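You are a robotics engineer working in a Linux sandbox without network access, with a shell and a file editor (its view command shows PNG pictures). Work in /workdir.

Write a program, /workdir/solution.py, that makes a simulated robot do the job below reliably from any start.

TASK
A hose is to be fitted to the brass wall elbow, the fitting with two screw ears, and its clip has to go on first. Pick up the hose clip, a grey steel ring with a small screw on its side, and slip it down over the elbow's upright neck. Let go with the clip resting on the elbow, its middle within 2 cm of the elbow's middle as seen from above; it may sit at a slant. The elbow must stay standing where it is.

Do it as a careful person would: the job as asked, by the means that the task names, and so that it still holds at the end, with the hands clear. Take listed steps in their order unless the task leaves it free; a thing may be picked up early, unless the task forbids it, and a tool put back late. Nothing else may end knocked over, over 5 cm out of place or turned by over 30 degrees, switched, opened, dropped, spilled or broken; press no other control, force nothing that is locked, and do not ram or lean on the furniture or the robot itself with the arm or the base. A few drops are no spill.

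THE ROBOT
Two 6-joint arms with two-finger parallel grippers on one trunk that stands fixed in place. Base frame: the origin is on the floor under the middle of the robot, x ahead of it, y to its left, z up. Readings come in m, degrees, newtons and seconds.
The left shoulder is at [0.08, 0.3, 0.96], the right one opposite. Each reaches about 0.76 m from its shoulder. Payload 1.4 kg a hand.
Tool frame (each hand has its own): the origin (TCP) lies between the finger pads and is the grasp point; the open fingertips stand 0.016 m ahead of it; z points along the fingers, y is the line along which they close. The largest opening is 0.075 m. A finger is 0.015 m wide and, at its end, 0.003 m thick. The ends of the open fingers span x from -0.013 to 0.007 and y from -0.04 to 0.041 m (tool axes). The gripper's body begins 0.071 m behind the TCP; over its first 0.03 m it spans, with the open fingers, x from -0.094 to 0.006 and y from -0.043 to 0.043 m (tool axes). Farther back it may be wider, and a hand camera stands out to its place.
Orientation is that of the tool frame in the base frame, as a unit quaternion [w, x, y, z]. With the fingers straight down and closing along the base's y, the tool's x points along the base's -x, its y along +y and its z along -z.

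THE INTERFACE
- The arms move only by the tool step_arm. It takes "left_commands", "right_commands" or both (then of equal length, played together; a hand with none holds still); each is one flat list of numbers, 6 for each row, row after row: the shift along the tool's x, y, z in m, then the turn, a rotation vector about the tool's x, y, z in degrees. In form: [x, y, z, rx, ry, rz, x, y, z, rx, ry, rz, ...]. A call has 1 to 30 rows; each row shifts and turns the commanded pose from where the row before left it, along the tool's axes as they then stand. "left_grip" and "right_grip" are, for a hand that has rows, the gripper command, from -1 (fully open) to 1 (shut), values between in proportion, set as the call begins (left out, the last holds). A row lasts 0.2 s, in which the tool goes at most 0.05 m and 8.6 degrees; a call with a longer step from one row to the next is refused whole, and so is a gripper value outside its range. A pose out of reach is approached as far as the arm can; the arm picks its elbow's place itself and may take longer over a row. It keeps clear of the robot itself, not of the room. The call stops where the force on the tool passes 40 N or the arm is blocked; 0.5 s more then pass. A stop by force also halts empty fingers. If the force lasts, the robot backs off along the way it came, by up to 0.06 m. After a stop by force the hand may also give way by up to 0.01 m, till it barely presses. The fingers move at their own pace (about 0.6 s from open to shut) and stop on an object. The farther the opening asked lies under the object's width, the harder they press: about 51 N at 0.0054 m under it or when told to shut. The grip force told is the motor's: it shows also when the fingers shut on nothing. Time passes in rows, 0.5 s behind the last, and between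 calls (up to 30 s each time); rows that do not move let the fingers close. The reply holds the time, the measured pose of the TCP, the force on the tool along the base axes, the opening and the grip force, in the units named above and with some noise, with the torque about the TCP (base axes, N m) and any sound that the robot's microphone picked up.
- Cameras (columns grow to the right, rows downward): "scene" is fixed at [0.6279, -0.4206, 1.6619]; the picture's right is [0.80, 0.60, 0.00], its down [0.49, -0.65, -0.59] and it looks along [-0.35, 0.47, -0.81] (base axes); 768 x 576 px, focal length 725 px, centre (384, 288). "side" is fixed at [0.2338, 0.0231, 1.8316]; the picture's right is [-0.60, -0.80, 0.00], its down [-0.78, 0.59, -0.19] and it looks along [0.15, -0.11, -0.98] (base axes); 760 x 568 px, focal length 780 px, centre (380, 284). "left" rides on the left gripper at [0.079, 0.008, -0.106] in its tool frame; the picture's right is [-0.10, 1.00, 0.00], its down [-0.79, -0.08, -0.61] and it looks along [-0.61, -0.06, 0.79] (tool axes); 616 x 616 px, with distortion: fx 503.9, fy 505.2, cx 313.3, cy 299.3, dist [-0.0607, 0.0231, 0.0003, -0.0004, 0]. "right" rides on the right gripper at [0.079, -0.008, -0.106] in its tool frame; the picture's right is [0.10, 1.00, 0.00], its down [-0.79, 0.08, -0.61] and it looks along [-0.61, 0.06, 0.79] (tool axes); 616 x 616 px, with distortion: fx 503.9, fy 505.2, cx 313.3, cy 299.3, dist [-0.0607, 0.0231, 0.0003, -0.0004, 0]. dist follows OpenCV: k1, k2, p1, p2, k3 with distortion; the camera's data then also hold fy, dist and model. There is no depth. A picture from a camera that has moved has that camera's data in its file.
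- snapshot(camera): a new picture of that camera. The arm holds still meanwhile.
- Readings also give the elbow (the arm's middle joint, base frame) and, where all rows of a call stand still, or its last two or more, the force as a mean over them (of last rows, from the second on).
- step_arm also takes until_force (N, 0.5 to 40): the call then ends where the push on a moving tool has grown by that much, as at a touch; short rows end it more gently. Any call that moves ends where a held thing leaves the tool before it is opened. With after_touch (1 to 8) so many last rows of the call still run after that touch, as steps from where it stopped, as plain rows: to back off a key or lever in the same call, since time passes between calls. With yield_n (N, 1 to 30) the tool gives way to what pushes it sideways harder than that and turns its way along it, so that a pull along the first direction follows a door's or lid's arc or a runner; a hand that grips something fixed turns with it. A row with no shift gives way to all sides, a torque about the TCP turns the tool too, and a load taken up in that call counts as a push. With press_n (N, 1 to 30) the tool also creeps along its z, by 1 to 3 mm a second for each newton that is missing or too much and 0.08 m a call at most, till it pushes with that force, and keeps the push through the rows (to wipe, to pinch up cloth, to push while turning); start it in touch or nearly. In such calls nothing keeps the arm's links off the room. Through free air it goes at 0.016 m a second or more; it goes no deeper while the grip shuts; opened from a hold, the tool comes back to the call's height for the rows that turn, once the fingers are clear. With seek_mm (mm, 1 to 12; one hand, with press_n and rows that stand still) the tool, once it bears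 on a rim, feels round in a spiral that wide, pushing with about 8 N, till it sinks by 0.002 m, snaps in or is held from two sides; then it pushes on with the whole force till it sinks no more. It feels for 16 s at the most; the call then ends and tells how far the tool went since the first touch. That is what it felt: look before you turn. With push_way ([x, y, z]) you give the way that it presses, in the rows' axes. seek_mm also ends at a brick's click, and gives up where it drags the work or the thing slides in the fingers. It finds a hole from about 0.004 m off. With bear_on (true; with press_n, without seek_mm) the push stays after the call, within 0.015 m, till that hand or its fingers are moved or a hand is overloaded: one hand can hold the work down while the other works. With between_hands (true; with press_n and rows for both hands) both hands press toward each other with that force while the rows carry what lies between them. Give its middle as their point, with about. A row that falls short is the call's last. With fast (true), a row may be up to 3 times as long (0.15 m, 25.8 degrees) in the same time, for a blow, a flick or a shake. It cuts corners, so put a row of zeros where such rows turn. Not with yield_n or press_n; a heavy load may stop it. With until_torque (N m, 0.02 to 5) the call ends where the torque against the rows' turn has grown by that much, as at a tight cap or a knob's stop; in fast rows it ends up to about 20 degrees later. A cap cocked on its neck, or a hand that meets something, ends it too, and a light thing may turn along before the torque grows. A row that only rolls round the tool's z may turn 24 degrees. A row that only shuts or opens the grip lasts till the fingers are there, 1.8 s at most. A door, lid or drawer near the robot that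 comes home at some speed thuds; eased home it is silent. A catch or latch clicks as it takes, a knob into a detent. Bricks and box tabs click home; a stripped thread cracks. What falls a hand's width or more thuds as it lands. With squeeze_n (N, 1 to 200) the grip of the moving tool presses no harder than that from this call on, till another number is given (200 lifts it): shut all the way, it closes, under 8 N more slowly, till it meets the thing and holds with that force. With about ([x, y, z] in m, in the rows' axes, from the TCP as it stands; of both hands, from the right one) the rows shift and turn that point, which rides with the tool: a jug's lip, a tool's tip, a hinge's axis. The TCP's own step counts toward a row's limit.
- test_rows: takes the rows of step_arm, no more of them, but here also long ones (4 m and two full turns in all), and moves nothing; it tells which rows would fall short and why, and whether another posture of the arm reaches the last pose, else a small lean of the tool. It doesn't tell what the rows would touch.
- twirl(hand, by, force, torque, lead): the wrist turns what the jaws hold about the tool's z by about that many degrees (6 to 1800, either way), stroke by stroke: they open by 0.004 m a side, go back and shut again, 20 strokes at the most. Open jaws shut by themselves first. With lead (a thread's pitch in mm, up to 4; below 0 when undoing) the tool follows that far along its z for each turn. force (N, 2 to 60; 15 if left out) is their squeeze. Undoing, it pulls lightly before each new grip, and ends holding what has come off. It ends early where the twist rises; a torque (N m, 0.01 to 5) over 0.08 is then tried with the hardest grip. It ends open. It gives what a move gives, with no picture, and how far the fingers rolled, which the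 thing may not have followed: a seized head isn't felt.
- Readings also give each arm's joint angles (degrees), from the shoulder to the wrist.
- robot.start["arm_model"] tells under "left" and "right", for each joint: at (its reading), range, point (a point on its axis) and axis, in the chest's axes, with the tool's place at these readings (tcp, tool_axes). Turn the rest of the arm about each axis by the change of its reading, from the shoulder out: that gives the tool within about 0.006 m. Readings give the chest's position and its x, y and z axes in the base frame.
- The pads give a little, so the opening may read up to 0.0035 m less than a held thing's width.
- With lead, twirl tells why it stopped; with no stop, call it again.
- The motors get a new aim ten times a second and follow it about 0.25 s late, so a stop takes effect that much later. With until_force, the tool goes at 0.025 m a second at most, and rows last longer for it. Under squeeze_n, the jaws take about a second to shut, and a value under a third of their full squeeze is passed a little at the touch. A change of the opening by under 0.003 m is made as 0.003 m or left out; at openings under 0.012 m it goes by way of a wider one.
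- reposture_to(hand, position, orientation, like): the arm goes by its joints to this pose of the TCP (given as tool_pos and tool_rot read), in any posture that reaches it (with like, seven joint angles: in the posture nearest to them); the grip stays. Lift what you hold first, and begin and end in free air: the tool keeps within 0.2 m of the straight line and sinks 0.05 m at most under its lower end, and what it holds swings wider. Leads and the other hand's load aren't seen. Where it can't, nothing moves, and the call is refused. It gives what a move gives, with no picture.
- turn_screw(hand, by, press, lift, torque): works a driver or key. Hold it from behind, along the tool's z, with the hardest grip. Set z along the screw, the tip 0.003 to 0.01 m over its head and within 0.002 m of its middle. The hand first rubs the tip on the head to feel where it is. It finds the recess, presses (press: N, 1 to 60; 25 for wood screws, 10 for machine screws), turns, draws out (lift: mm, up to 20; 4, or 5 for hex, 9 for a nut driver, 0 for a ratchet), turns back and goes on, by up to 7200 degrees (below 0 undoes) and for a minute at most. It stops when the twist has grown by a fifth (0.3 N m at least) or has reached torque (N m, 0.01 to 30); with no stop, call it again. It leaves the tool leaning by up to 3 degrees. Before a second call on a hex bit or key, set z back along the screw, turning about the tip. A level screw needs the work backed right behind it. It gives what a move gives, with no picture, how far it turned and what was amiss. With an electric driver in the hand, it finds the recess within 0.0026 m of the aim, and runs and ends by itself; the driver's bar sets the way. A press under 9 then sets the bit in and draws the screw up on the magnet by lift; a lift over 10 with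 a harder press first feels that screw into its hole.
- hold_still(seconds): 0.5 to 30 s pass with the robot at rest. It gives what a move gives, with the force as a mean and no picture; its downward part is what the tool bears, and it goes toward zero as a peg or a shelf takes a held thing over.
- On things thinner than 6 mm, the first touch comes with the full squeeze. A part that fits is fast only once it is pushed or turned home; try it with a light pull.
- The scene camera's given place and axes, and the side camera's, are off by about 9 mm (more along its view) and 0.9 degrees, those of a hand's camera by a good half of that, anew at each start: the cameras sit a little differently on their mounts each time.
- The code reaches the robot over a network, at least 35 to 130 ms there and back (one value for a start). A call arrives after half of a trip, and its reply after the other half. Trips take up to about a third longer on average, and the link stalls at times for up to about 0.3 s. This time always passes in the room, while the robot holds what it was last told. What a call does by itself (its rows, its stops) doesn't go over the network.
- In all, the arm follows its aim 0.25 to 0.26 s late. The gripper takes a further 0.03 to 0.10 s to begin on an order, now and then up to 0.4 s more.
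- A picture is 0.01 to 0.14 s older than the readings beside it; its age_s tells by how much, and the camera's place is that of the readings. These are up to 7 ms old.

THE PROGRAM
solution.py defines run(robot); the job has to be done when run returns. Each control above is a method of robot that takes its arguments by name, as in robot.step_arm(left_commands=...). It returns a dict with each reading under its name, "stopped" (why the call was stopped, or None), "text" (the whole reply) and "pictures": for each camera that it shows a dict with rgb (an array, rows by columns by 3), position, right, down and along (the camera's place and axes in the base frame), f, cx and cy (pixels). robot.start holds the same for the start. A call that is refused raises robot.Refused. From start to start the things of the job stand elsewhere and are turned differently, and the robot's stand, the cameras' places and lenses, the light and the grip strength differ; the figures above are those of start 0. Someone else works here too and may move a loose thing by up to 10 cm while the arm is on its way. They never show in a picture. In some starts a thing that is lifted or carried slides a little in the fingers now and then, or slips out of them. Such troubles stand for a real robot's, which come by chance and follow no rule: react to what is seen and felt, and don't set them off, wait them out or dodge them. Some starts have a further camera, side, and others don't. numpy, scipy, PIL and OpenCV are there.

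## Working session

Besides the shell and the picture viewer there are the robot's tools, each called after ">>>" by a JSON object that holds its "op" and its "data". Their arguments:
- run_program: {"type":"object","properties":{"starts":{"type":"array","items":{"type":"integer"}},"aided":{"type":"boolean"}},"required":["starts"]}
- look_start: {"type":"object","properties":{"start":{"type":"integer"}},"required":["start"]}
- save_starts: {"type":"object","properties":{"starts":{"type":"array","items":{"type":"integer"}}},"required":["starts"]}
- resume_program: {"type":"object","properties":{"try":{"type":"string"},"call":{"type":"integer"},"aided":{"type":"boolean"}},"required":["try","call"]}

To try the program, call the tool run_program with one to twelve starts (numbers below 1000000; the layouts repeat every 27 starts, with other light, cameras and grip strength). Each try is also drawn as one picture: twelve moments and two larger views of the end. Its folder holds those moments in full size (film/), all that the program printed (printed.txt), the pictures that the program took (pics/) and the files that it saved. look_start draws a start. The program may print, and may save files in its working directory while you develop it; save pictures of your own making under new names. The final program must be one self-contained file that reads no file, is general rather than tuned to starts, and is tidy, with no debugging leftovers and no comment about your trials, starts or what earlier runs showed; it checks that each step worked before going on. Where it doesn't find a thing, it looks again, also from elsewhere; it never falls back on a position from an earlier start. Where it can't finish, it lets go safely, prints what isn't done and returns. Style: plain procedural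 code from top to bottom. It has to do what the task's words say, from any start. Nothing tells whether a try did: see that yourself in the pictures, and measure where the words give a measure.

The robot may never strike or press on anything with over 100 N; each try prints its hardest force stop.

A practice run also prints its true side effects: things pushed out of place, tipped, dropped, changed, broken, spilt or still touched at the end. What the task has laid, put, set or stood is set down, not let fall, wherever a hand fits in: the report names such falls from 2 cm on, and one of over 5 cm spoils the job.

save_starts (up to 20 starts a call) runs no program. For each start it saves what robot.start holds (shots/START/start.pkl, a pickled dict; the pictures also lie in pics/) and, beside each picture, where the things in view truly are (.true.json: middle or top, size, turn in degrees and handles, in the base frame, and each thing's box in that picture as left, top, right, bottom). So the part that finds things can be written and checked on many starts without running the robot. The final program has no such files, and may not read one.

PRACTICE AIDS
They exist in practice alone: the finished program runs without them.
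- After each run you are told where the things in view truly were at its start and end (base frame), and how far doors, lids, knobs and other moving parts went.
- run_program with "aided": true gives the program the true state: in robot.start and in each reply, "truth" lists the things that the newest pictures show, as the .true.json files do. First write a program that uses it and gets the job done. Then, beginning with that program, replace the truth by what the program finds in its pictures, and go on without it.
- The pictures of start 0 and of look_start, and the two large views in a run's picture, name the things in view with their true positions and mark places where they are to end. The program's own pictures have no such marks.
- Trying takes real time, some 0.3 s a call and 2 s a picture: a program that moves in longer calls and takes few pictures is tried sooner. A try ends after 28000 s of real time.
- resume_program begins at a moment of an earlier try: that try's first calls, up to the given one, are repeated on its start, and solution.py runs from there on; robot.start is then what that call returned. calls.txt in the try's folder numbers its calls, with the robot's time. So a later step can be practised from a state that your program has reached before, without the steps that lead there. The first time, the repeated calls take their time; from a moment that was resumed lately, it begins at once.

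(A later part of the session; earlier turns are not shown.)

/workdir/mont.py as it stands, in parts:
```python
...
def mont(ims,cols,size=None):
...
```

View /workdir/runs/030_start410/film.png

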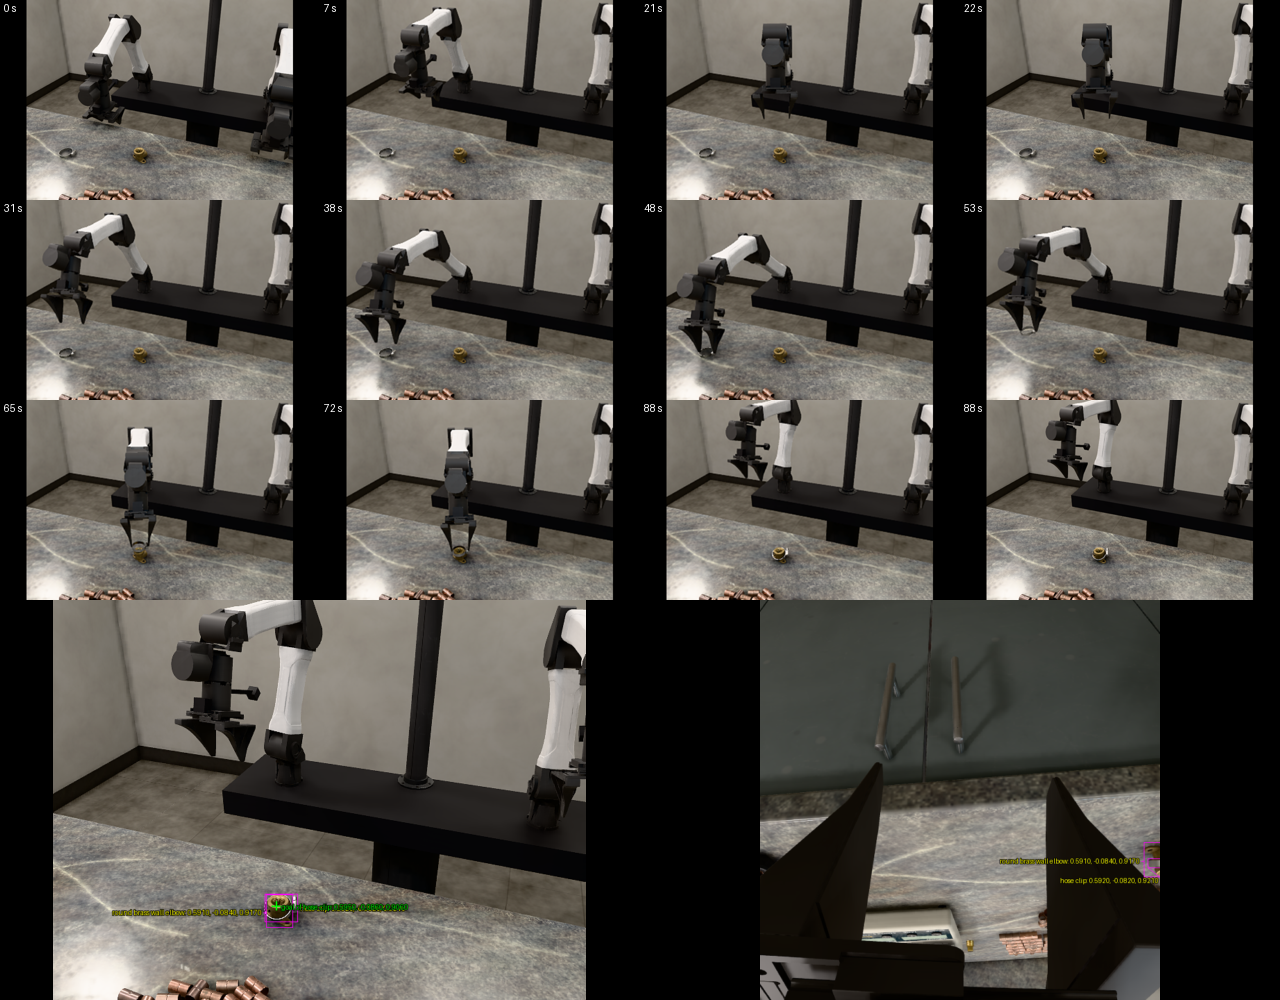

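View /workdir/runs/030_start412/film.png

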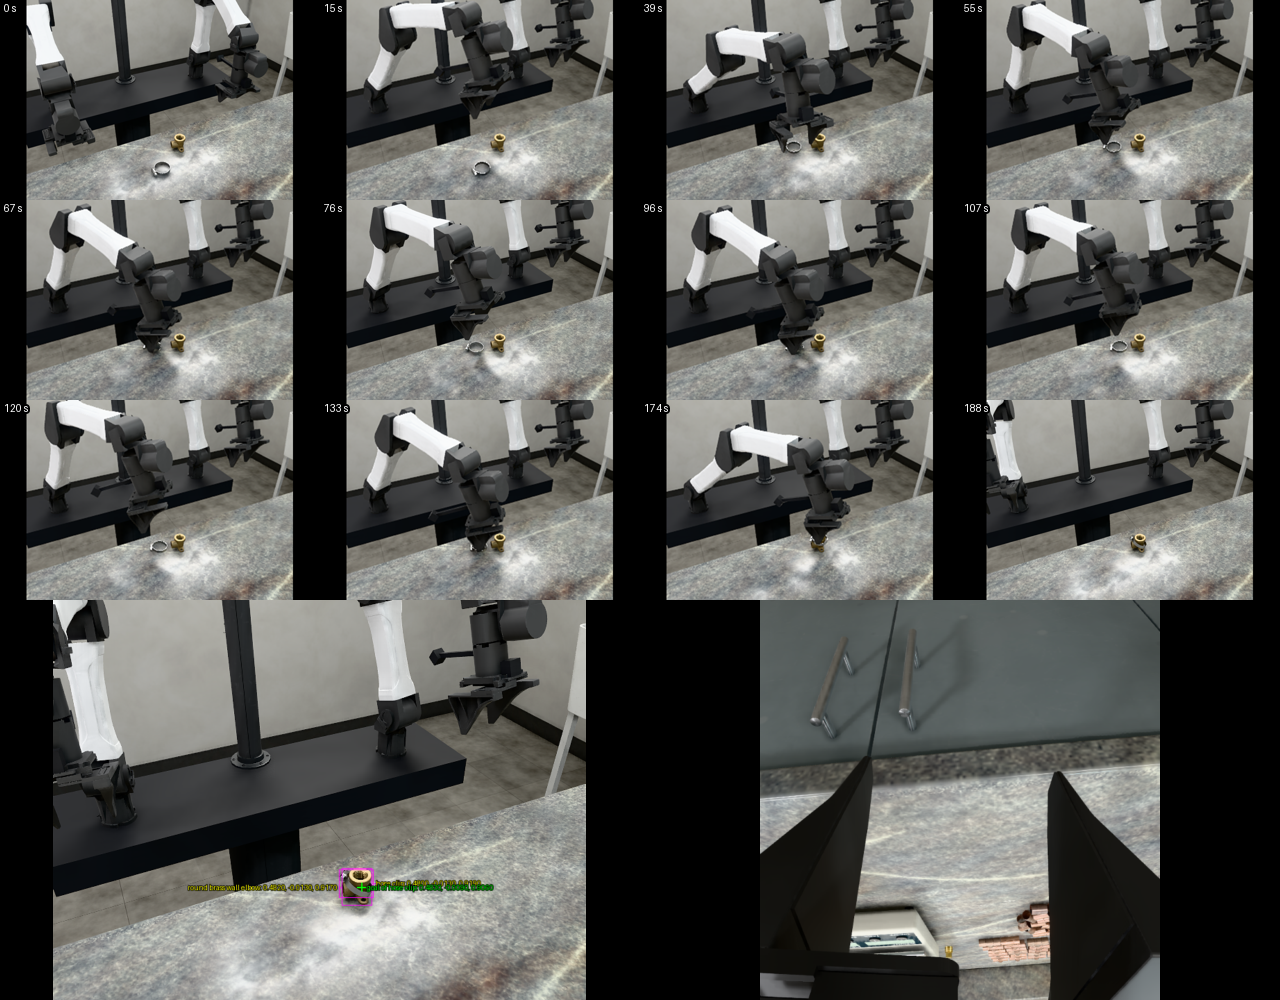

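```bash
cd /workdir && ls runs/030_start412 runs/030_start412/pics | head -80; cut -c1-200 runs/030_start412/calls.txt | head -130
```

```text
runs/030_start412:
calls.txt
film
film.png
pics
printed.txt
solution.py

runs/030_start412/pics:
000_left.json
000_left.png
000_right.json
000_right.png
000_scene.json
000_scene.png
000_side.json
000_side.png
006_side.json
006_side.png
009_right.json
009_right.png
010_side.json
010_side.png
013_right.json
013_right.png
016_right.json
016_right.png
018_right.json
018_right.png
022_side.json
022_side.png
024_right.json
024_right.png
027_right.json
027_right.png
029_right.json
029_right.png
031_right.json
031_right.png
035_right.json
035_right.png
037_right.json
037_right.png
039_right.json
039_right.png
042_right.json
042_right.png
044_right.json
044_right.png
048_right.json
048_right.png
055_side.json
055_side.png
056_scene.json
056_scene.png
058_right.json
058_right.png
061_right.json
061_right.png
063_right.json
063_right.png
065_right.json
065_right.png
069_right.json
069_right.png
071_right.json
071_right.png
073_right.json
073_right.png
076_right.json
076_right.png
078_right.json
078_right.png
082_right.json
082_right.png
089_side.json
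089_side.png
090_scene.json
090_scene.png
092_right.json
1 2.7 s step_arm
2 4.3 s step_arm
3 6.9 s step_arm
4 8.4 s step_arm
5 8.5 s snapshot
6 15.1 s step_arm
7 15.2 s snapshot
8 21.6 s snapshot
9 23.7 s step_arm
10 23.8 s snapshot
11 30.4 s step_arm
12 30.4 s snapshot
13 32.8 s step_arm
14 32.9 s snapshot
15 39.1 s step_arm
16 40.1 s step_arm
17 40.1 s snapshot
18 42.9 s step_arm
19 43.0 s snapshot
20 48.6 s step_arm
21 48.7 s snapshot
22 51.3 s step_arm
23 51.3 s snapshot
24 53.1 s step_arm
25 53.2 s snapshot
26 55.0 s step_arm
27 56.1 s step_arm
28 56.2 s snapshot
29 58.0 s step_arm
30 58.0 s snapshot
31 59.6 s step_arm
32 59.7 s snapshot
33 61.0 s step_arm
34 61.1 s snapshot
35 62.5 s step_arm
36 62.5 s snapshot
37 65.3 s step_arm
38 66.7 s hold_still
39 66.7 s snapshot
40 69.7 s step_arm
41 71.8 s hold_still
42 72.7 s step_arm
43 74.3 s step_arm
44 75.7 s step_arm
45 75.7 s snapshot
46 76.1 s snapshot
47 78.1 s step_arm
48 78.2 s snapshot
49 84.5 s step_arm
50 84.6 s snapshot
51 86.1 s step_arm
52 86.2 s snapshot
53 88.2 s step_arm
54 88.2 s snapshot
55 90.0 s step_arm
56 91.3 s step_arm
57 91.4 s snapshot
58 92.9 s step_arm
59 93.0 s snapshot
60 94.6 s step_arm
61 94.6 s snapshot
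62 96.0 s step_arm
63 96.1 s snapshot
64 97.5 s step_arm
65 97.5 s snapshot
66 100.3 s step_arm
67 101.7 s hold_still
68 101.8 s snapshot
69 105.1 s step_arm
70 107.1 s hold_still
71 108.1 s step_arm
72 109.7 s step_arm
73 111.0 s step_arm
74 111.1 s snapshot
75 111.5 s snapshot
76 113.6 s step_arm
77 113.7 s snapshot
78 119.7 s step_arm
79 119.8 s snapshot
80 122.5 s step_arm
81 122.5 s snapshot
82 124.5 s step_arm
83 126.1 s step_arm
84 126.1 s snapshot
85 127.8 s step_arm
86 127.9 s snapshot
87 129.4 s step_arm
88 129.4 s snapshot
89 130.7 s step_arm
90 130.8 s snapshot
91 133.5 s step_arm
92 134.8 s hold_still
93 134.9 s snapshot
94 137.1 s step_arm
95 137.2 s snapshot
96 139.2 s step_arm
97 139.2 s snapshot
98 148.0 s step_arm
99 148.1 s snapshot
100 155.3 s step_arm
101 155.4 s snapshot
102 164.9 s step_arm
103 164.9 s snapshot
104 166.2 s step_arm
105 166.3 s snapshot
106 167.8 s step_arm
107 167.9 s snapshot
108 169.2 s step_arm
109 169.2 s snapshot
110 170.7 s step_arm
111 170.8 s snapshot
112 172.3 s step_arm
113 172.4 s snapshot
114 174.0 s step_arm
115 174.0 s snapshot
116 175.3 s step_arm
117 176.7 s step_arm
118 178.3 s step_arm
119 179.7 s step_arm
120 180.7 s step_arm
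121 180.7 s snapshot
122 187.9 s step_arm
```

```bash
cd /workdir && cat > /tmp/m.py <<'EOF'
import glob, json, numpy as np, cv2, re, sys
sys.path.insert(0, "/workdir")
from PIL import Image, ImageDraw
pics = sorted(glob.glob("runs/030_start412/pics/*_right.png"))
print([p.split("/")[-1][:3] for p in pics])
EOF
python3 /tmp/m.py; cat runs/030_start412/pics/048_right.json | head -c 600; cat mont.py | head -30
```

```text
['000', '009', '013', '016', '018', '024', '027', '029', '031', '035', '037', '039', '042', '044', '048', '058', '061', '063', '065', '069', '071', '073', '076', '078', '082', '092', '095', '097', '101', '103', '105', '107', '111', '113', '115', '118', '120', '123', '125', '127', '129', '131', '133', '136', '142']
{"position": [0.3694, -0.1517, 0.9927], "right": [-0.6564, 0.7543, -0.0146], "down": [0.3663, 0.3356, 0.8678], "along": [0.6595, 0.5643, -0.4966], "f": 503.9, "cx": 313.3, "cy": 299.3, "fy": 505.2, "dist": [-0.0607, 0.0231, 0.0003, -0.0004, 0], "model": "radial", "age_s": 0.137}import sys,cv2,numpy as np
def mont(ims,cols,size=None):
    if size: ims=[cv2.resize(i,size,interpolation=cv2.INTER_AREA if size[0]<i.shape[1] else cv2.INTER_CUBIC) for i in ims]
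    h=max(i.shape[0] for i in ims);w=max(i.shape[1] for i in ims)
    rows=(len(ims)+cols-1)//cols
    out=np.zeros((rows*h,cols*w,3),np.uint8)
    for k,i in enumerate(ims):
        out[k//cols*h:k//cols*h+i.shape[0],k%cols*w:k%cols*w+i.shape[1]]=i
    return out
```

```bash
cd /workdir && cat > /tmp/m.py <<'EOF'
import glob, json, numpy as np, cv2, re, sys
sys.path.insert(0, "/workdir")
from mont import mont
ims=[]
for n in ("044","048","058","078","082","092","107","111","113"):
    im=cv2.imread(f"runs/030_start412/pics/{n}_right.png")
    c=im[120:420,170:470].copy() if n not in ("058","092") else cv2.resize(im,(300,300))
    cv2.putText(c,n,(4,16),0,0.5,(0,255,255),1); ims.append(c)
cv2.imwrite("v/g412.png",mont(ims,3,(400,400)))
EOF
python3 /tmp/m.py
cat > ends.py <<'EOF'
import glob, json, numpy as np, cv2, re, sys
sys.path.insert(0, "/workdir")
from mont import mont
import sol
ims=[]
for d in sorted(glob.glob(f"runs/{sys.argv[1]}_start*")):
    p=sorted(glob.glob(d+"/pics/*_left.png")+glob.glob(d+"/pics/*_right.png"))[-1]
    im=cv2.imread(p); rgb=im[...,::-1].astype(np.float32)
    b=cv2.blur(((rgb[...,0]-rgb[...,2])/(rgb.mean(2)+10)>0.6).astype(np.float32)*((rgb@np.float32([-0.6,2,-1.4]))>25),(61,61))
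    y,x=np.unravel_index(b.argmax(),b.shape); y=np.clip(y,90,526);x=np.clip(x,90,526)
    c=cv2.resize(im[y-90:y+90,x-90:x+90],(300,300),interpolation=cv2.INTER_CUBIC)
    cv2.putText(c,d.split("start")[1],(4,16),0,0.5,(0,255,255),1); ims.append(c)
cv2.imwrite(f"v/ends{sys.argv[1]}.png",mont(ims,4))
EOF
python3 ends.py 030
```

```text
(no output)
```

View /workdir/v/g412.png

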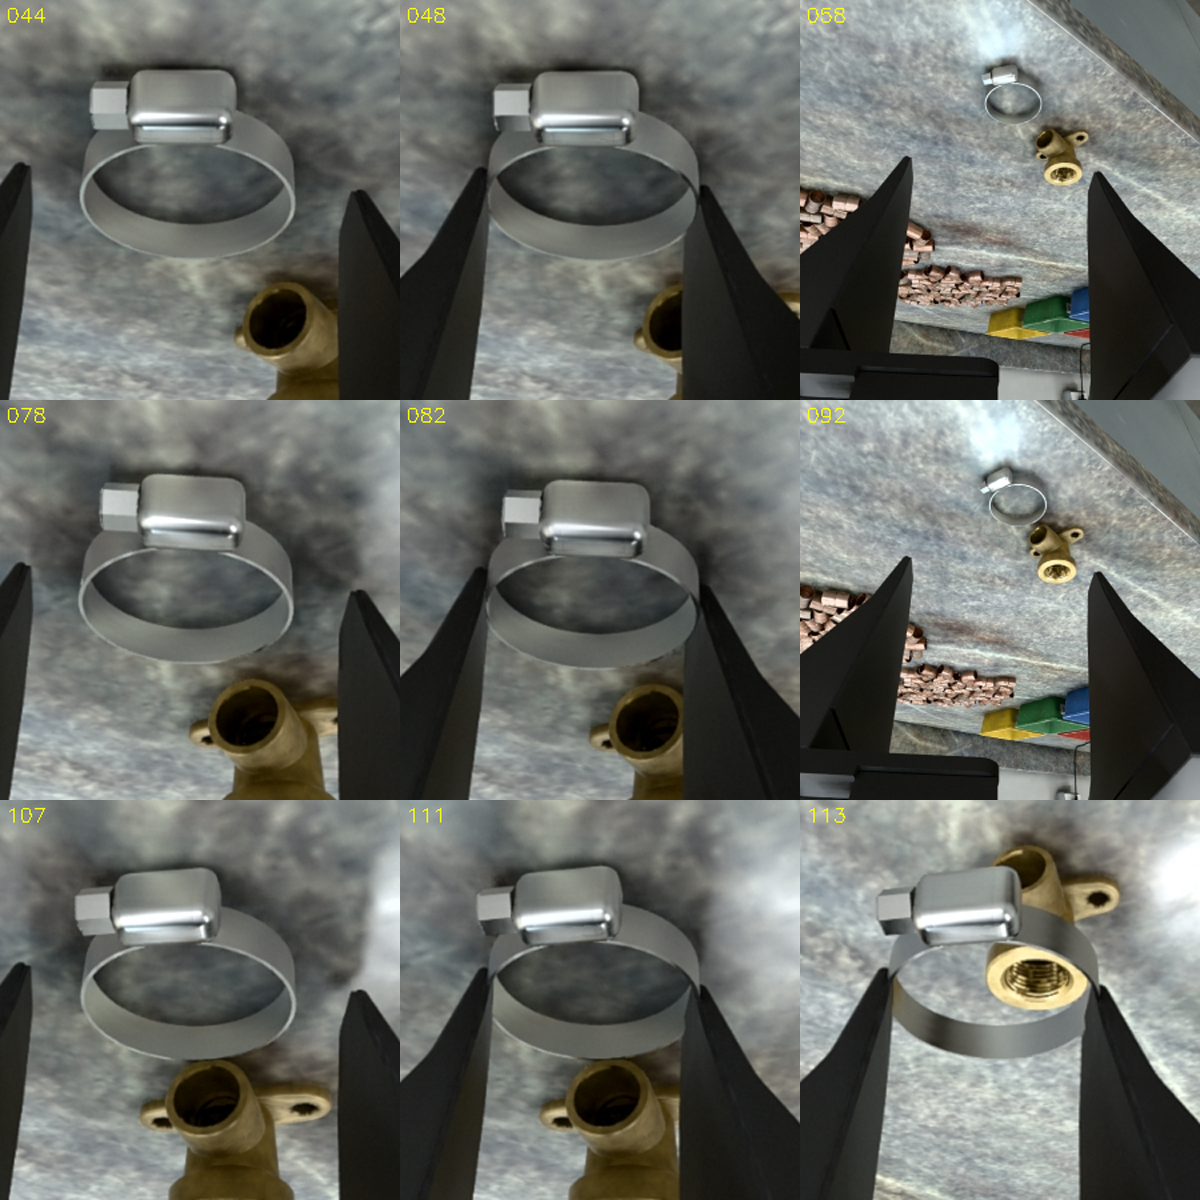

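View /workdir/v/ends030.png

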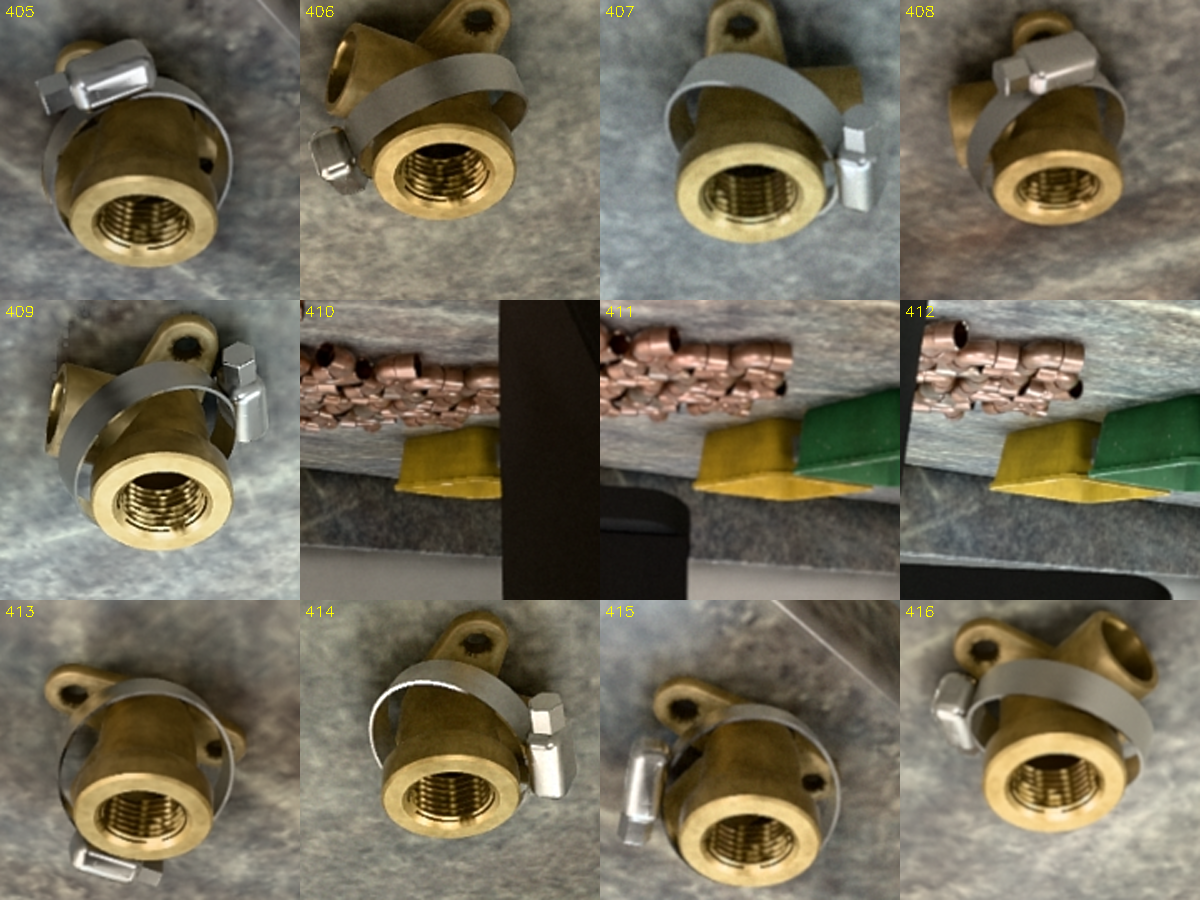

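>>> {"op": "run_program", "data": {"starts": [417,418,419,420,421,422,423,424,425,426,427,428], "aided": false}}

```text
start 417: the program ran to its end; ended at 117 s after 77 calls; force stops 0; side effects: none; picture: runs/031_start417/film.png
truly, at the start (base frame, m): hose clip middle [0.571, -0.162, 0.906], turned -41.0 degrees; round brass wall elbow middle [0.543, -0.065, 0.917], turned 107.0 degrees; left door of the right cupboard middle [0.429, -0.201, 0.505], turned to 0.0 degrees (shut 0.0, open 108.0); right door of the left cupboard middle [0.429, 0.201, 0.505], turned to 0.0 degrees (shut 0.0, open 108.0); copper coupling middle [0.725, -0.144, 0.909], turned -90.0 degrees; copper coupling middle [0.701, -0.088, 0.909], turned -67.0 degrees; tee bin middle [0.735, 0.425, 0.926], turned -90.0 degrees
truly, at the end (base frame, m): hose clip middle [0.537, -0.069, 0.916], turned -60.0 degrees; round brass wall elbow middle [0.543, -0.065, 0.917], turned 108.0 degrees; short copper tube middle [0.516, -0.695, 0.912], turned -92.0 degrees
truly, parts that move: left door of the right cupboard turns from 0 (shut) to 108 (open) degrees: 0 at the start, 0 to 0 on the way, 0 at the end; right door of the left cupboard turns from 0 (shut) to 108 (open) degrees: 0 at the start, 0 to 0 on the way, 0 at the end
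Reaching for the clip with the right hand.
The clip is not where it was, or the way to it is blocked.
Reaching for the clip with the right hand.
The clip is not where it was, or the way to it is blocked.
Reaching for the clip with the right hand.
The clip rests round the neck, 4 mm off its middle.
Done.

start 418: the program ran to its end; ended at 112 s after 69 calls; force stops 0; side effects: none; picture: runs/031_start418/film.png
truly, at the start (base frame, m): hose clip middle [0.524, -0.189, 0.906], turned 172.0 degrees; round brass wall elbow middle [0.501, 0.092, 0.917], turned 91.0 degrees; left door of the right cupboard middle [0.429, -0.201, 0.505], turned to 0.0 degrees (shut 0.0, open 108.0); right door of the left cupboard middle [0.429, 0.201, 0.505], turned to 0.0 degrees (shut 0.0, open 108.0); copper coupling middle [0.725, -0.144, 0.909], turned -90.0 degrees; copper coupling middle [0.701, -0.088, 0.909], turned -67.0 degrees; tee bin middle [0.735, 0.425, 0.926], turned -90.0 degrees; short copper tube middle [0.516, -0.695, 0.912], turned -92.0 degrees
truly, at the end (base frame, m): hose clip middle [0.495, 0.095, 0.917], turned -137.0 degrees; round brass wall elbow middle [0.501, 0.092, 0.917], turned 90.0 degrees; short copper tube middle [0.516, -0.695, 0.912], turned -92.0 degrees
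truly, parts that move: left door of the right cupboard turns from 0 (shut) to 108 (open) degrees: 0 at the start, 0 to 0 on the way, 0 at the end; right door of the left cupboard turns from 0 (shut) to 108 (open) degrees: 0 at the start, 0 to 0 on the way, 0 at the end; scale power key slides from 0 (shut) to 2 (open) mm: -0 at the start, -0 to -0 on the way, -0 at the end
Reaching for the clip with the right hand.
The clip rests round the neck, 1 mm off its middle.
Done.

start 419: the program ran to its end; ended at 91 s after 62 calls; force stops 0; side effects: none; picture: runs/031_start419/film.png
truly, at the start (base frame, m): hose clip middle [0.641, -0.187, 0.906], turned 176.0 degrees; round brass wall elbow middle [0.551, -0.141, 0.917], turned -152.0 degrees; left door of the right cupboard middle [0.479, -0.201, 0.505], turned to 0.0 degrees (shut 0.0, open 108.0); right door of the left cupboard middle [0.479, 0.201, 0.505], turned to 0.0 degrees (shut 0.0, open 108.0); tee bin middle [0.785, 0.425, 0.926], turned -90.0 degrees; copper coupling middle [0.775, -0.144, 0.909], turned -90.0 degrees; copper coupling middle [0.751, -0.088, 0.909], turned -67.0 degrees; scale power key middle [0.785, -0.43, 0.947], slid to -0.0 (shut 0.0, open 0.002); copper coupling middle [0.773, -0.12, 0.909], turned 178.0 degrees; copper coupling middle [0.739, -0.053, 0.909], turned -113.0 degrees; copper coupling middle [0.81, -0.194, 0.909], turned -93.0 degrees; copper coupling middle [0.774, -0.097, 0.909], turned -90.0 degrees; copper coupling middle [0.797, -0.147, 0.909], turned -71.0 degrees; tare key middle [0.785, -0.475, 0.947], slid to -0.0 (shut 0.0, open 0.002); copper coupling middle [0.757, -0.059, 0.909], turned -111.0 degrees; copper slip coupling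 middle [0.819, -0.167, 0.909], turned -163.0 degrees
truly, at the end (base frame, m): hose clip middle [0.552, -0.14, 0.92], turned -168.0 degrees; round brass wall elbow middle [0.551, -0.141, 0.917], turned -152.0 degrees
truly, parts that move: left door of the right cupboard turns from 0 (shut) to 108 (open) degrees: 0 at the start, 0 to 0 on the way, 0 at the end; right door of the left cupboard turns from 0 (shut) to 108 (open) degrees: 0 at the start, 0 to 0 on the way, 0 at the end; scale power key slides from 0 (shut) to 2 (open) mm: -0 at the start, -0 to -0 on the way, -0 at the end; tare key slides from 0 (shut) to 2 (open) mm: -0 at the start, -0 to -0 on the way, -0 at the end; sample key slides from 0 (shut) to 2 (open) mm: -0 at the start, -0 to -0 on the way, -0 at the end
Reaching for the clip with the right hand.
The clip rests round the neck, 1 mm off its middle.
Done.

start 420: the program ran to its end; ended at 193 s after 121 calls; force stops 0; side effects: none; picture: runs/031_start420/film.png
truly, at the start (base frame, m): hose clip middle [0.573, -0.066, 0.906], turned -130.0 degrees; round brass wall elbow middle [0.498, 0.077, 0.917], turned 46.0 degrees; left door of the right cupboard middle [0.429, -0.201, 0.505], turned to 0.0 degrees (shut 0.0, open 108.0); right door of the left cupboard middle [0.429, 0.201, 0.505], turned to 0.0 degrees (shut 0.0, open 108.0); copper coupling middle [0.725, -0.144, 0.909], turned -90.0 degrees; copper coupling middle [0.701, -0.088, 0.909], turned -67.0 degrees
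truly, at the end (base frame, m): hose clip middle [0.488, 0.073, 0.917], turned -99.0 degrees; round brass wall elbow middle [0.494, 0.071, 0.917], turned 47.0 degrees
truly, parts that move: left door of the right cupboard turns from 0 (shut) to 108 (open) degrees: 0 at the start, 0 to 0 on the way, 0 at the end; right door of the left cupboard turns from 0 (shut) to 108 (open) degrees: 0 at the start, 0 to 0 on the way, 0 at the end
Reaching for the clip with the right hand.
The clip cannot be fitted as it is held; setting it down.
Reaching for the clip with the left hand.
The clip rests round the neck, 4 mm off its middle.
Done.

start 421: the program ran to its end; ended at 137 s after 105 calls; force stops 0; side effects: none; picture: runs/031_start421/film.png
truly, at the start (base frame, m): hose clip middle [0.567, -0.044, 0.906], turned 75.0 degrees; round brass wall elbow middle [0.623, 0.172, 0.917], turned 69.0 degrees; right door of the left cupboard middle [0.429, 0.251, 0.505], turned to 0.0 degrees (shut 0.0, open 108.0); short copper tube middle [0.516, -0.645, 0.912], turned -92.0 degrees; short copper tube middle [0.488, -0.68, 0.912], turned -88.0 degrees; tube tray middle [0.53, -0.66, 0.911], turned -90.0 degrees; left door of the right cupboard middle [0.429, -0.151, 0.505], turned to 0.0 degrees (shut 0.0, open 108.0); long copper tube middle [0.544, -0.666, 0.912], turned -89.0 degrees; scale power key middle [0.735, -0.38, 0.947], slid to -0.0 (shut 0.0, open 0.002); long copper tube middle [0.572, -0.66, 0.912], turned -90.0 degrees
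truly, at the end (base frame, m): hose clip middle [0.624, 0.175, 0.919], turned 102.0 degrees; round brass wall elbow middle [0.623, 0.173, 0.917], turned 69.0 degrees; short copper tube middle [0.516, -0.645, 0.912], turned -92.0 degrees; short copper tube middle [0.488, -0.68, 0.912], turned -88.0 degrees; tube tray middle [0.53, -0.66, 0.911], turned -90.0 degrees; long copper tube middle [0.544, -0.666, 0.912], turned -89.0 degrees; long copper tube middle [0.572, -0.66, 0.912], turned -90.0 degrees
truly, parts that move: right door of the left cupboard turns from 0 (shut) to 108 (open) degrees: 0 at the start, 0 to 0 on the way, 0 at the end; left door of the right cupboard turns from 0 (shut) to 108 (open) degrees: 0 at the start, 0 to 0 on the way, 0 at the end; scale power key slides from 0 (shut) to 2 (open) mm: -0 at the start, -0 to -0 on the way, -0 at the end; tare key slides from 0 (shut) to 2 (open) mm: -0 at the start, -0 to -0 on the way, -0 at the end
Reaching for the clip with the left hand.
The clip is not where it was, or the way to it is blocked.
Reaching for the clip with the left hand.
The clip rests round the neck, 0 mm off its middle.
Done.

start 422: the program ran to its end; ended at 90 s after 61 calls; force stops 0; side effects: none; picture: runs/031_start422/film.png
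truly, at the start (base frame, m): hose clip middle [0.564, -0.268, 0.906], turned 36.0 degrees; round brass wall elbow middle [0.46, -0.245, 0.917], turned -130.0 degrees; right door of the left cupboard middle [0.429, 0.201, 0.505], turned to 0.0 degrees (shut 0.0, open 108.0); left door of the right cupboard middle [0.429, -0.201, 0.505], turned to 0.0 degrees (shut 0.0, open 108.0); copper coupling middle [0.725, -0.144, 0.909], turned -90.0 degrees; copper coupling middle [0.701, -0.088, 0.909], turned -67.0 degrees; tee bin middle [0.735, 0.425, 0.926], turned -90.0 degrees; short copper tube middle [0.516, -0.695, 0.912], turned -92.0 degrees
truly, at the end (base frame, m): hose clip middle [0.466, -0.249, 0.916], turned 60.0 degrees; round brass wall elbow middle [0.461, -0.245, 0.917], turned -130.0 degrees; short copper tube middle [0.516, -0.695, 0.912], turned -92.0 degrees
truly, parts that move: right door of the left cupboard turns from 0 (shut) to 108 (open) degrees: 0 at the start, 0 to 0 on the way, 0 at the end; left door of the right cupboard turns from 0 (shut) to 108 (open) degrees: 0 at the start, 0 to 0 on the way, 0 at the end; scale power key slides from 0 (shut) to 2 (open) mm: -0 at the start, -0 to -0 on the way, -0 at the end; tare key slides from 0 (shut) to 2 (open) mm: -0 at the start, -0 to -0 on the way, -0 at the end
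Reaching for the clip with the right hand.
The clip rests round the neck, 2 mm off its middle.
Done.

start 423: the program ran to its end; ended at 108 s after 71 calls; force stops 0; side effects: none; picture: runs/031_start423/film.png
truly, at the start (base frame, m): hose clip middle [0.57, -0.022, 0.906], turned 130.0 degrees; round brass wall elbow middle [0.442, 0.07, 0.917], turned 167.0 degrees; right door of the left cupboard middle [0.429, 0.201, 0.505], turned to 0.0 degrees (shut 0.0, open 108.0); left door of the right cupboard middle [0.429, -0.201, 0.505], turned to 0.0 degrees (shut 0.0, open 108.0); copper coupling middle [0.725, -0.144, 0.909], turned -90.0 degrees; copper coupling middle [0.701, -0.088, 0.909], turned -67.0 degrees; tee bin middle [0.735, 0.425, 0.926], turned -90.0 degrees
truly, at the end (base frame, m): hose clip middle [0.444, 0.071, 0.92], turned 148.0 degrees; round brass wall elbow middle [0.442, 0.07, 0.917], turned 167.0 degrees
truly, parts that move: right door of the left cupboard turns from 0 (shut) to 108 (open) degrees: 0 at the start, 0 to 0 on the way, 0 at the end; left door of the right cupboard turns from 0 (shut) to 108 (open) degrees: 0 at the start, 0 to 0 on the way, 0 at the end
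Reaching for the clip with the right hand.
The clip rests round the neck, 1 mm off its middle.
Done.

start 424: the program ran to its end; ended at 96 s after 59 calls; force stops 0; side effects: none; picture: runs/031_start424/film.png
truly, at the start (base frame, m): hose clip middle [0.511, -0.243, 0.906], turned -179.0 degrees; round brass wall elbow middle [0.48, -0.076, 0.917], turned -154.0 degrees; left door of the right cupboard middle [0.429, -0.251, 0.505], turned to 0.0 degrees (shut 0.0, open 108.0); copper coupling middle [0.701, -0.138, 0.909], turned -67.0 degrees; right door of the left cupboard middle [0.429, 0.151, 0.505], turned to 0.0 degrees (shut 0.0, open 108.0); copper coupling middle [0.689, -0.103, 0.909], turned -113.0 degrees; copper coupling middle [0.725, -0.194, 0.909], turned -90.0 degrees; copper coupling middle [0.723, -0.17, 0.909], turned 178.0 degrees; tee bin middle [0.735, 0.375, 0.926], turned -90.0 degrees; copper coupling middle [0.707, -0.109, 0.909], turned -111.0 degrees; copper coupling middle [0.724, -0.147, 0.909], turned -90.0 degrees
truly, at the end (base frame, m): hose clip middle [0.479, -0.075, 0.92], turned -146.0 degrees; round brass wall elbow middle [0.48, -0.076, 0.917], turned -154.0 degrees; bench rag middle [0.516, 0.708, 0.901], its own corners [[0.413, 0.842, 0.901], [0.409, 0.585, 0.901], [0.611, 0.578, 0.901], [0.616, 0.834, 0.902]], 100% lying open
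truly, parts that move: left door of the right cupboard turns from 0 (shut) to 108 (open) degrees: 0 at the start, 0 to 0 on the way, 0 at the end; right door of the left cupboard turns from 0 (shut) to 108 (open) degrees: 0 at the start, 0 to 0 on the way, 0 at the end
Reaching for the clip with the right hand.
The clip rests round the neck, 0 mm off its middle.
Done.

start 425: the program ran to its end; ended at 106 s after 62 calls; force stops 0; side effects: none; picture: runs/031_start425/film.png
truly, at the start (base frame, m): hose clip middle [0.433, -0.13, 0.906], turned -5.0 degrees; round brass wall elbow middle [0.536, -0.196, 0.917], turned -160.0 degrees; left door of the right cupboard middle [0.429, -0.201, 0.505], turned to 0.0 degrees (shut 0.0, open 108.0); right door of the left cupboard middle [0.429, 0.201, 0.505], turned to 0.0 degrees (shut 0.0, open 108.0); tee bin middle [0.735, 0.425, 0.926], turned -90.0 degrees; copper coupling middle [0.725, -0.144, 0.909], turned -90.0 degrees; copper coupling middle [0.701, -0.088, 0.909], turned -67.0 degrees
truly, at the end (base frame, m): hose clip middle [0.539, -0.202, 0.916], turned 12.0 degrees; round brass wall elbow middle [0.536, -0.196, 0.917], turned -160.0 degrees
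truly, parts that move: left door of the right cupboard turns from 0 (shut) to 108 (open) degrees: 0 at the start, 0 to 0 on the way, 0 at the end; right door of the left cupboard turns from 0 (shut) to 108 (open) degrees: 0 at the start, 0 to 0 on the way, 0 at the end
Reaching for the clip with the right hand.
The clip is not where it was, or the way to it is blocked.
Reaching for the clip with the right hand.
The clip rests round the neck, 2 mm off its middle.
Done.

start 426: the program ran to its end; ended at 88 s after 55 calls; force stops 0; side effects: none; picture: runs/031_start426/film.png
truly, at the start (base frame, m): hose clip middle [0.439, 0.12, 0.906], turned -66.0 degrees; round brass wall elbow middle [0.6, 0.208, 0.917], turned -104.0 degrees; right door of the left cupboard middle [0.429, 0.251, 0.505], turned to 0.0 degrees (shut 0.0, open 108.0); short copper tube middle [0.516, -0.645, 0.912], turned -92.0 degrees; left door of the right cupboard middle [0.429, -0.151, 0.505], turned to 0.0 degrees (shut 0.0, open 108.0); short copper tube middle [0.488, -0.68, 0.912], turned -88.0 degrees; tube tray middle [0.53, -0.66, 0.911], turned -90.0 degrees; long copper tube middle [0.544, -0.666, 0.912], turned -89.0 degrees; scale power key middle [0.735, -0.38, 0.947], slid to -0.0 (shut 0.0, open 0.002)
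truly, at the end (base frame, m): hose clip middle [0.599, 0.206, 0.919], turned -73.0 degrees; round brass wall elbow middle [0.6, 0.208, 0.917], turned -104.0 degrees; short copper tube middle [0.516, -0.645, 0.912], turned -92.0 degrees; short copper tube middle [0.488, -0.68, 0.912], turned -88.0 degrees; tube tray middle [0.53, -0.66, 0.911], turned -90.0 degrees; long copper tube middle [0.544, -0.666, 0.912], turned -89.0 degrees; long copper tube middle [0.572, -0.66, 0.912], turned -90.0 degrees
truly, parts that move: right door of the left cupboard turns from 0 (shut) to 108 (open) degrees: 0 at the start, 0 to 0 on the way, 0 at the end; left door of the right cupboard turns from 0 (shut) to 108 (open) degrees: 0 at the start, 0 to 0 on the way, 0 at the end; scale power key slides from 0 (shut) to 2 (open) mm: -0 at the start, -0 to -0 on the way, -0 at the end
Reaching for the clip with the left hand.
The clip rests round the neck, 2 mm off its middle.
Done.

start 427: the program ran to its end; ended at 95 s after 60 calls; force stops 0; side effects: none; picture: runs/031_start427/film.png
truly, at the start (base frame, m): hose clip middle [0.461, -0.11, 0.906], turned 27.0 degrees; round brass wall elbow middle [0.392, -0.073, 0.917], turned 79.0 degrees; copper coupling middle [0.651, -0.138, 0.909], turned -67.0 degrees; copper coupling middle [0.675, -0.194, 0.909], turned -90.0 degrees; tee bin middle [0.685, 0.375, 0.926], turned -90.0 degrees; copper coupling middle [0.639, -0.103, 0.909], turned -113.0 degrees; copper coupling middle [0.673, -0.17, 0.909], turned 178.0 degrees; left door of the right cupboard middle [0.379, -0.251, 0.505], turned to 0.0 degrees (shut 0.0, open 108.0); copper coupling middle [0.674, -0.147, 0.909], turned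 -90.0 degrees; copper coupling middle [0.657, -0.109, 0.909], turned -111.0 degrees; copper coupling middle [0.697, -0.197, 0.909], turned -71.0 degrees; copper coupling middle [0.71, -0.244, 0.909], turned -93.0 degrees; copper coupling middle [0.675, -0.116, 0.909], turned -112.0 degrees; right door of the left cupboard middle [0.379, 0.151, 0.505], turned to 0.0 degrees (shut 0.0, open 108.0); copper coupling middle [0.66, -0.08, 0.909], turned -109.0 degrees; copper slip coupling middle [0.719, -0.217, 0.909], turned -163.0 degrees
truly, at the end (base frame, m): hose clip middle [0.393, -0.072, 0.92], turned 78.0 degrees; round brass wall elbow middle [0.392, -0.073, 0.917], turned 79.0 degrees; tee bin middle [0.685, 0.375, 0.926], turned -90.0 degrees; scale power key middle [0.685, -0.48, 0.947], slid to -0.0 (shut 0.0, open 0.002); copper coupling middle [0.675, -0.194, 0.909], turned -90.0 degrees; copper coupling middle [0.651, -0.138, 0.909], turned -67.0 degrees
truly, parts that move: left door of the right cupboard turns from 0 (shut) to 108 (open) degrees: 0 at the start, 0 to 0 on the way, 0 at the end; right door of the left cupboard turns from 0 (shut) to 108 (open) degrees: 0 at the start, 0 to 0 on the way, 0 at the end; scale power key slides from 0 (shut) to 2 (open) mm: -0 at the start, -0 to -0 on the way, -0 at the end
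Reaching for the clip with the right hand.
The clip rests round the neck, 0 mm off its middle.
Done.

start 428: the program ran to its end; ended at 147 s after 106 calls; force stops 0; side effects: none; picture: runs/031_start428/film.png
truly, at the start (base frame, m): hose clip middle [0.559, -0.213, 0.906], turned 10.0 degrees; round brass wall elbow middle [0.433, 0.047, 0.917], turned 132.0 degrees; left door of the right cupboard middle [0.429, -0.201, 0.505], turned to 0.0 degrees (shut 0.0, open 108.0); right door of the left cupboard middle [0.429, 0.201, 0.505], turned to 0.0 degrees (shut 0.0, open 108.0); copper coupling middle [0.725, -0.144, 0.909], turned -90.0 degrees; copper coupling middle [0.701, -0.088, 0.909], turned -67.0 degrees; tee bin middle [0.735, 0.425, 0.926], turned -90.0 degrees
truly, at the end (base frame, m): hose clip middle [0.434, 0.045, 0.92], turned 80.0 degrees; round brass wall elbow middle [0.433, 0.047, 0.917], turned 131.0 degrees
truly, parts that move: left door of the right cupboard turns from 0 (shut) to 108 (open) degrees: 0 at the start, 0 to 0 on the way, 0 at the end; right door of the left cupboard turns from 0 (shut) to 108 (open) degrees: 0 at the start, 0 to 0 on the way, 0 at the end
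Reaching for the clip with the right hand.
The clip is not in the fingers.
Reaching for the clip with the right hand.
The clip rests round the neck, 1 mm off its middle.
Done.
```

```bash
cd /workdir && sed -i 's/^    y,x=np.unravel/    b[400:]=0; y,x=np.unravel/' ends.py && python3 ends.py 030
```

```text
(no output)
```

View /workdir/v/ends030.png

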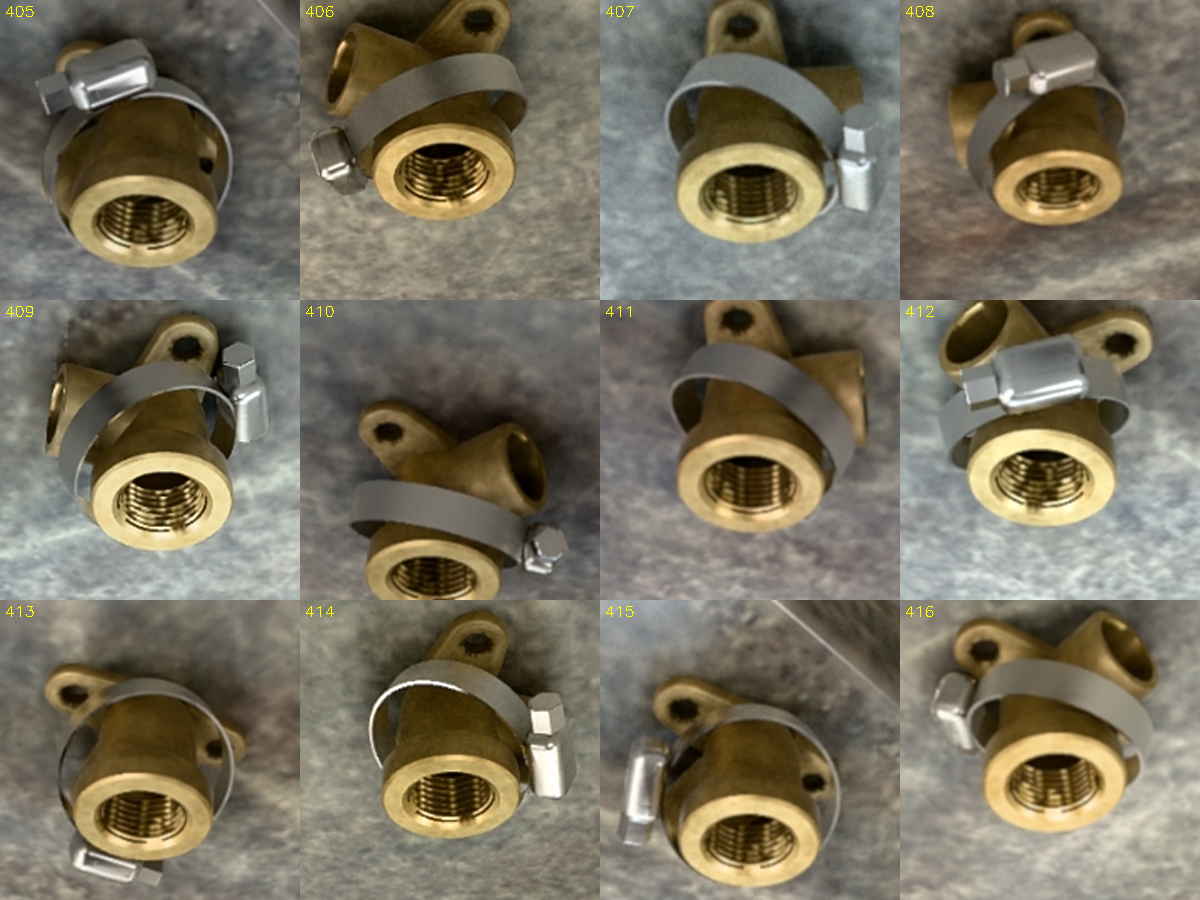

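```bash
cd /workdir && python3 ends.py 031 && cat > /tmp/m2.py <<'EOF'
import glob, json, numpy as np, cv2, re, sys
sys.path.insert(0, "/workdir")
from mont import mont
d=sys.argv[1]
ps=sorted(glob.glob(d+"/pics/*_left.png")+glob.glob(d+"/pics/*_right.png"))
print([p.split("/")[-1][:-4] for p in ps])
EOF
python3 /tmp/m2.py runs/031_start420; python3 /tmp/m2.py runs/031_start421; python3 /tmp/m2.py runs/031_start428
```

```text
['000_left', '000_right', '009_left', '013_left', '017_right', '020_right', '023_right', '026_right', '028_right', '030_right', '034_right', '037_right', '040_right', '043_right', '046_right', '048_right', '050_right', '052_right', '055_right', '057_right', '059_right', '063_right', '080_left', '084_left', '087_left', '089_left', '091_left', '095_left', '097_left', '099_left', '103_left', '105_left', '107_left', '110_left', '112_left', '115_left', '117_left', '119_left', '121_left', '123_left', '125_left', '127_left', '130_left', '132_left', '134_left', '136_left', '143_left']
['000_left', '000_right', '009_left', '013_left', '016_left', '018_left', '022_left', '024_left', '026_left', '028_left', '031_left', '033_left', '035_left', '037_left', '040_left', '042_left', '044_left', '046_left', '049_left', '051_left', '053_left', '055_left', '058_left', '060_left', '066_left', '069_left', '071_left', '075_left', '077_left', '079_left', '081_left', '084_left', '087_left', '091_left', '093_left', '096_left', '099_left', '101_left', '103_left', '105_left', '107_left', '110_left', '112_left', '114_left', '121_left']
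['000_left', '000_right', '009_left', '015_right', '018_right', '020_right', '024_right', '026_right', '028_right', '031_right', '033_right', '035_right', '039_right', '041_right', '050_right', '053_right', '055_right', '057_right', '061_right', '063_right', '065_right', '068_right', '070_right', '072_right', '076_right', '078_right', '081_right', '084_right', '087_right', '089_right', '091_right', '093_right', '095_right', '098_right', '100_right', '102_right', '104_right', '106_right', '109_right', '111_right', '113_right', '115_right', '118_right', '124_right']
```

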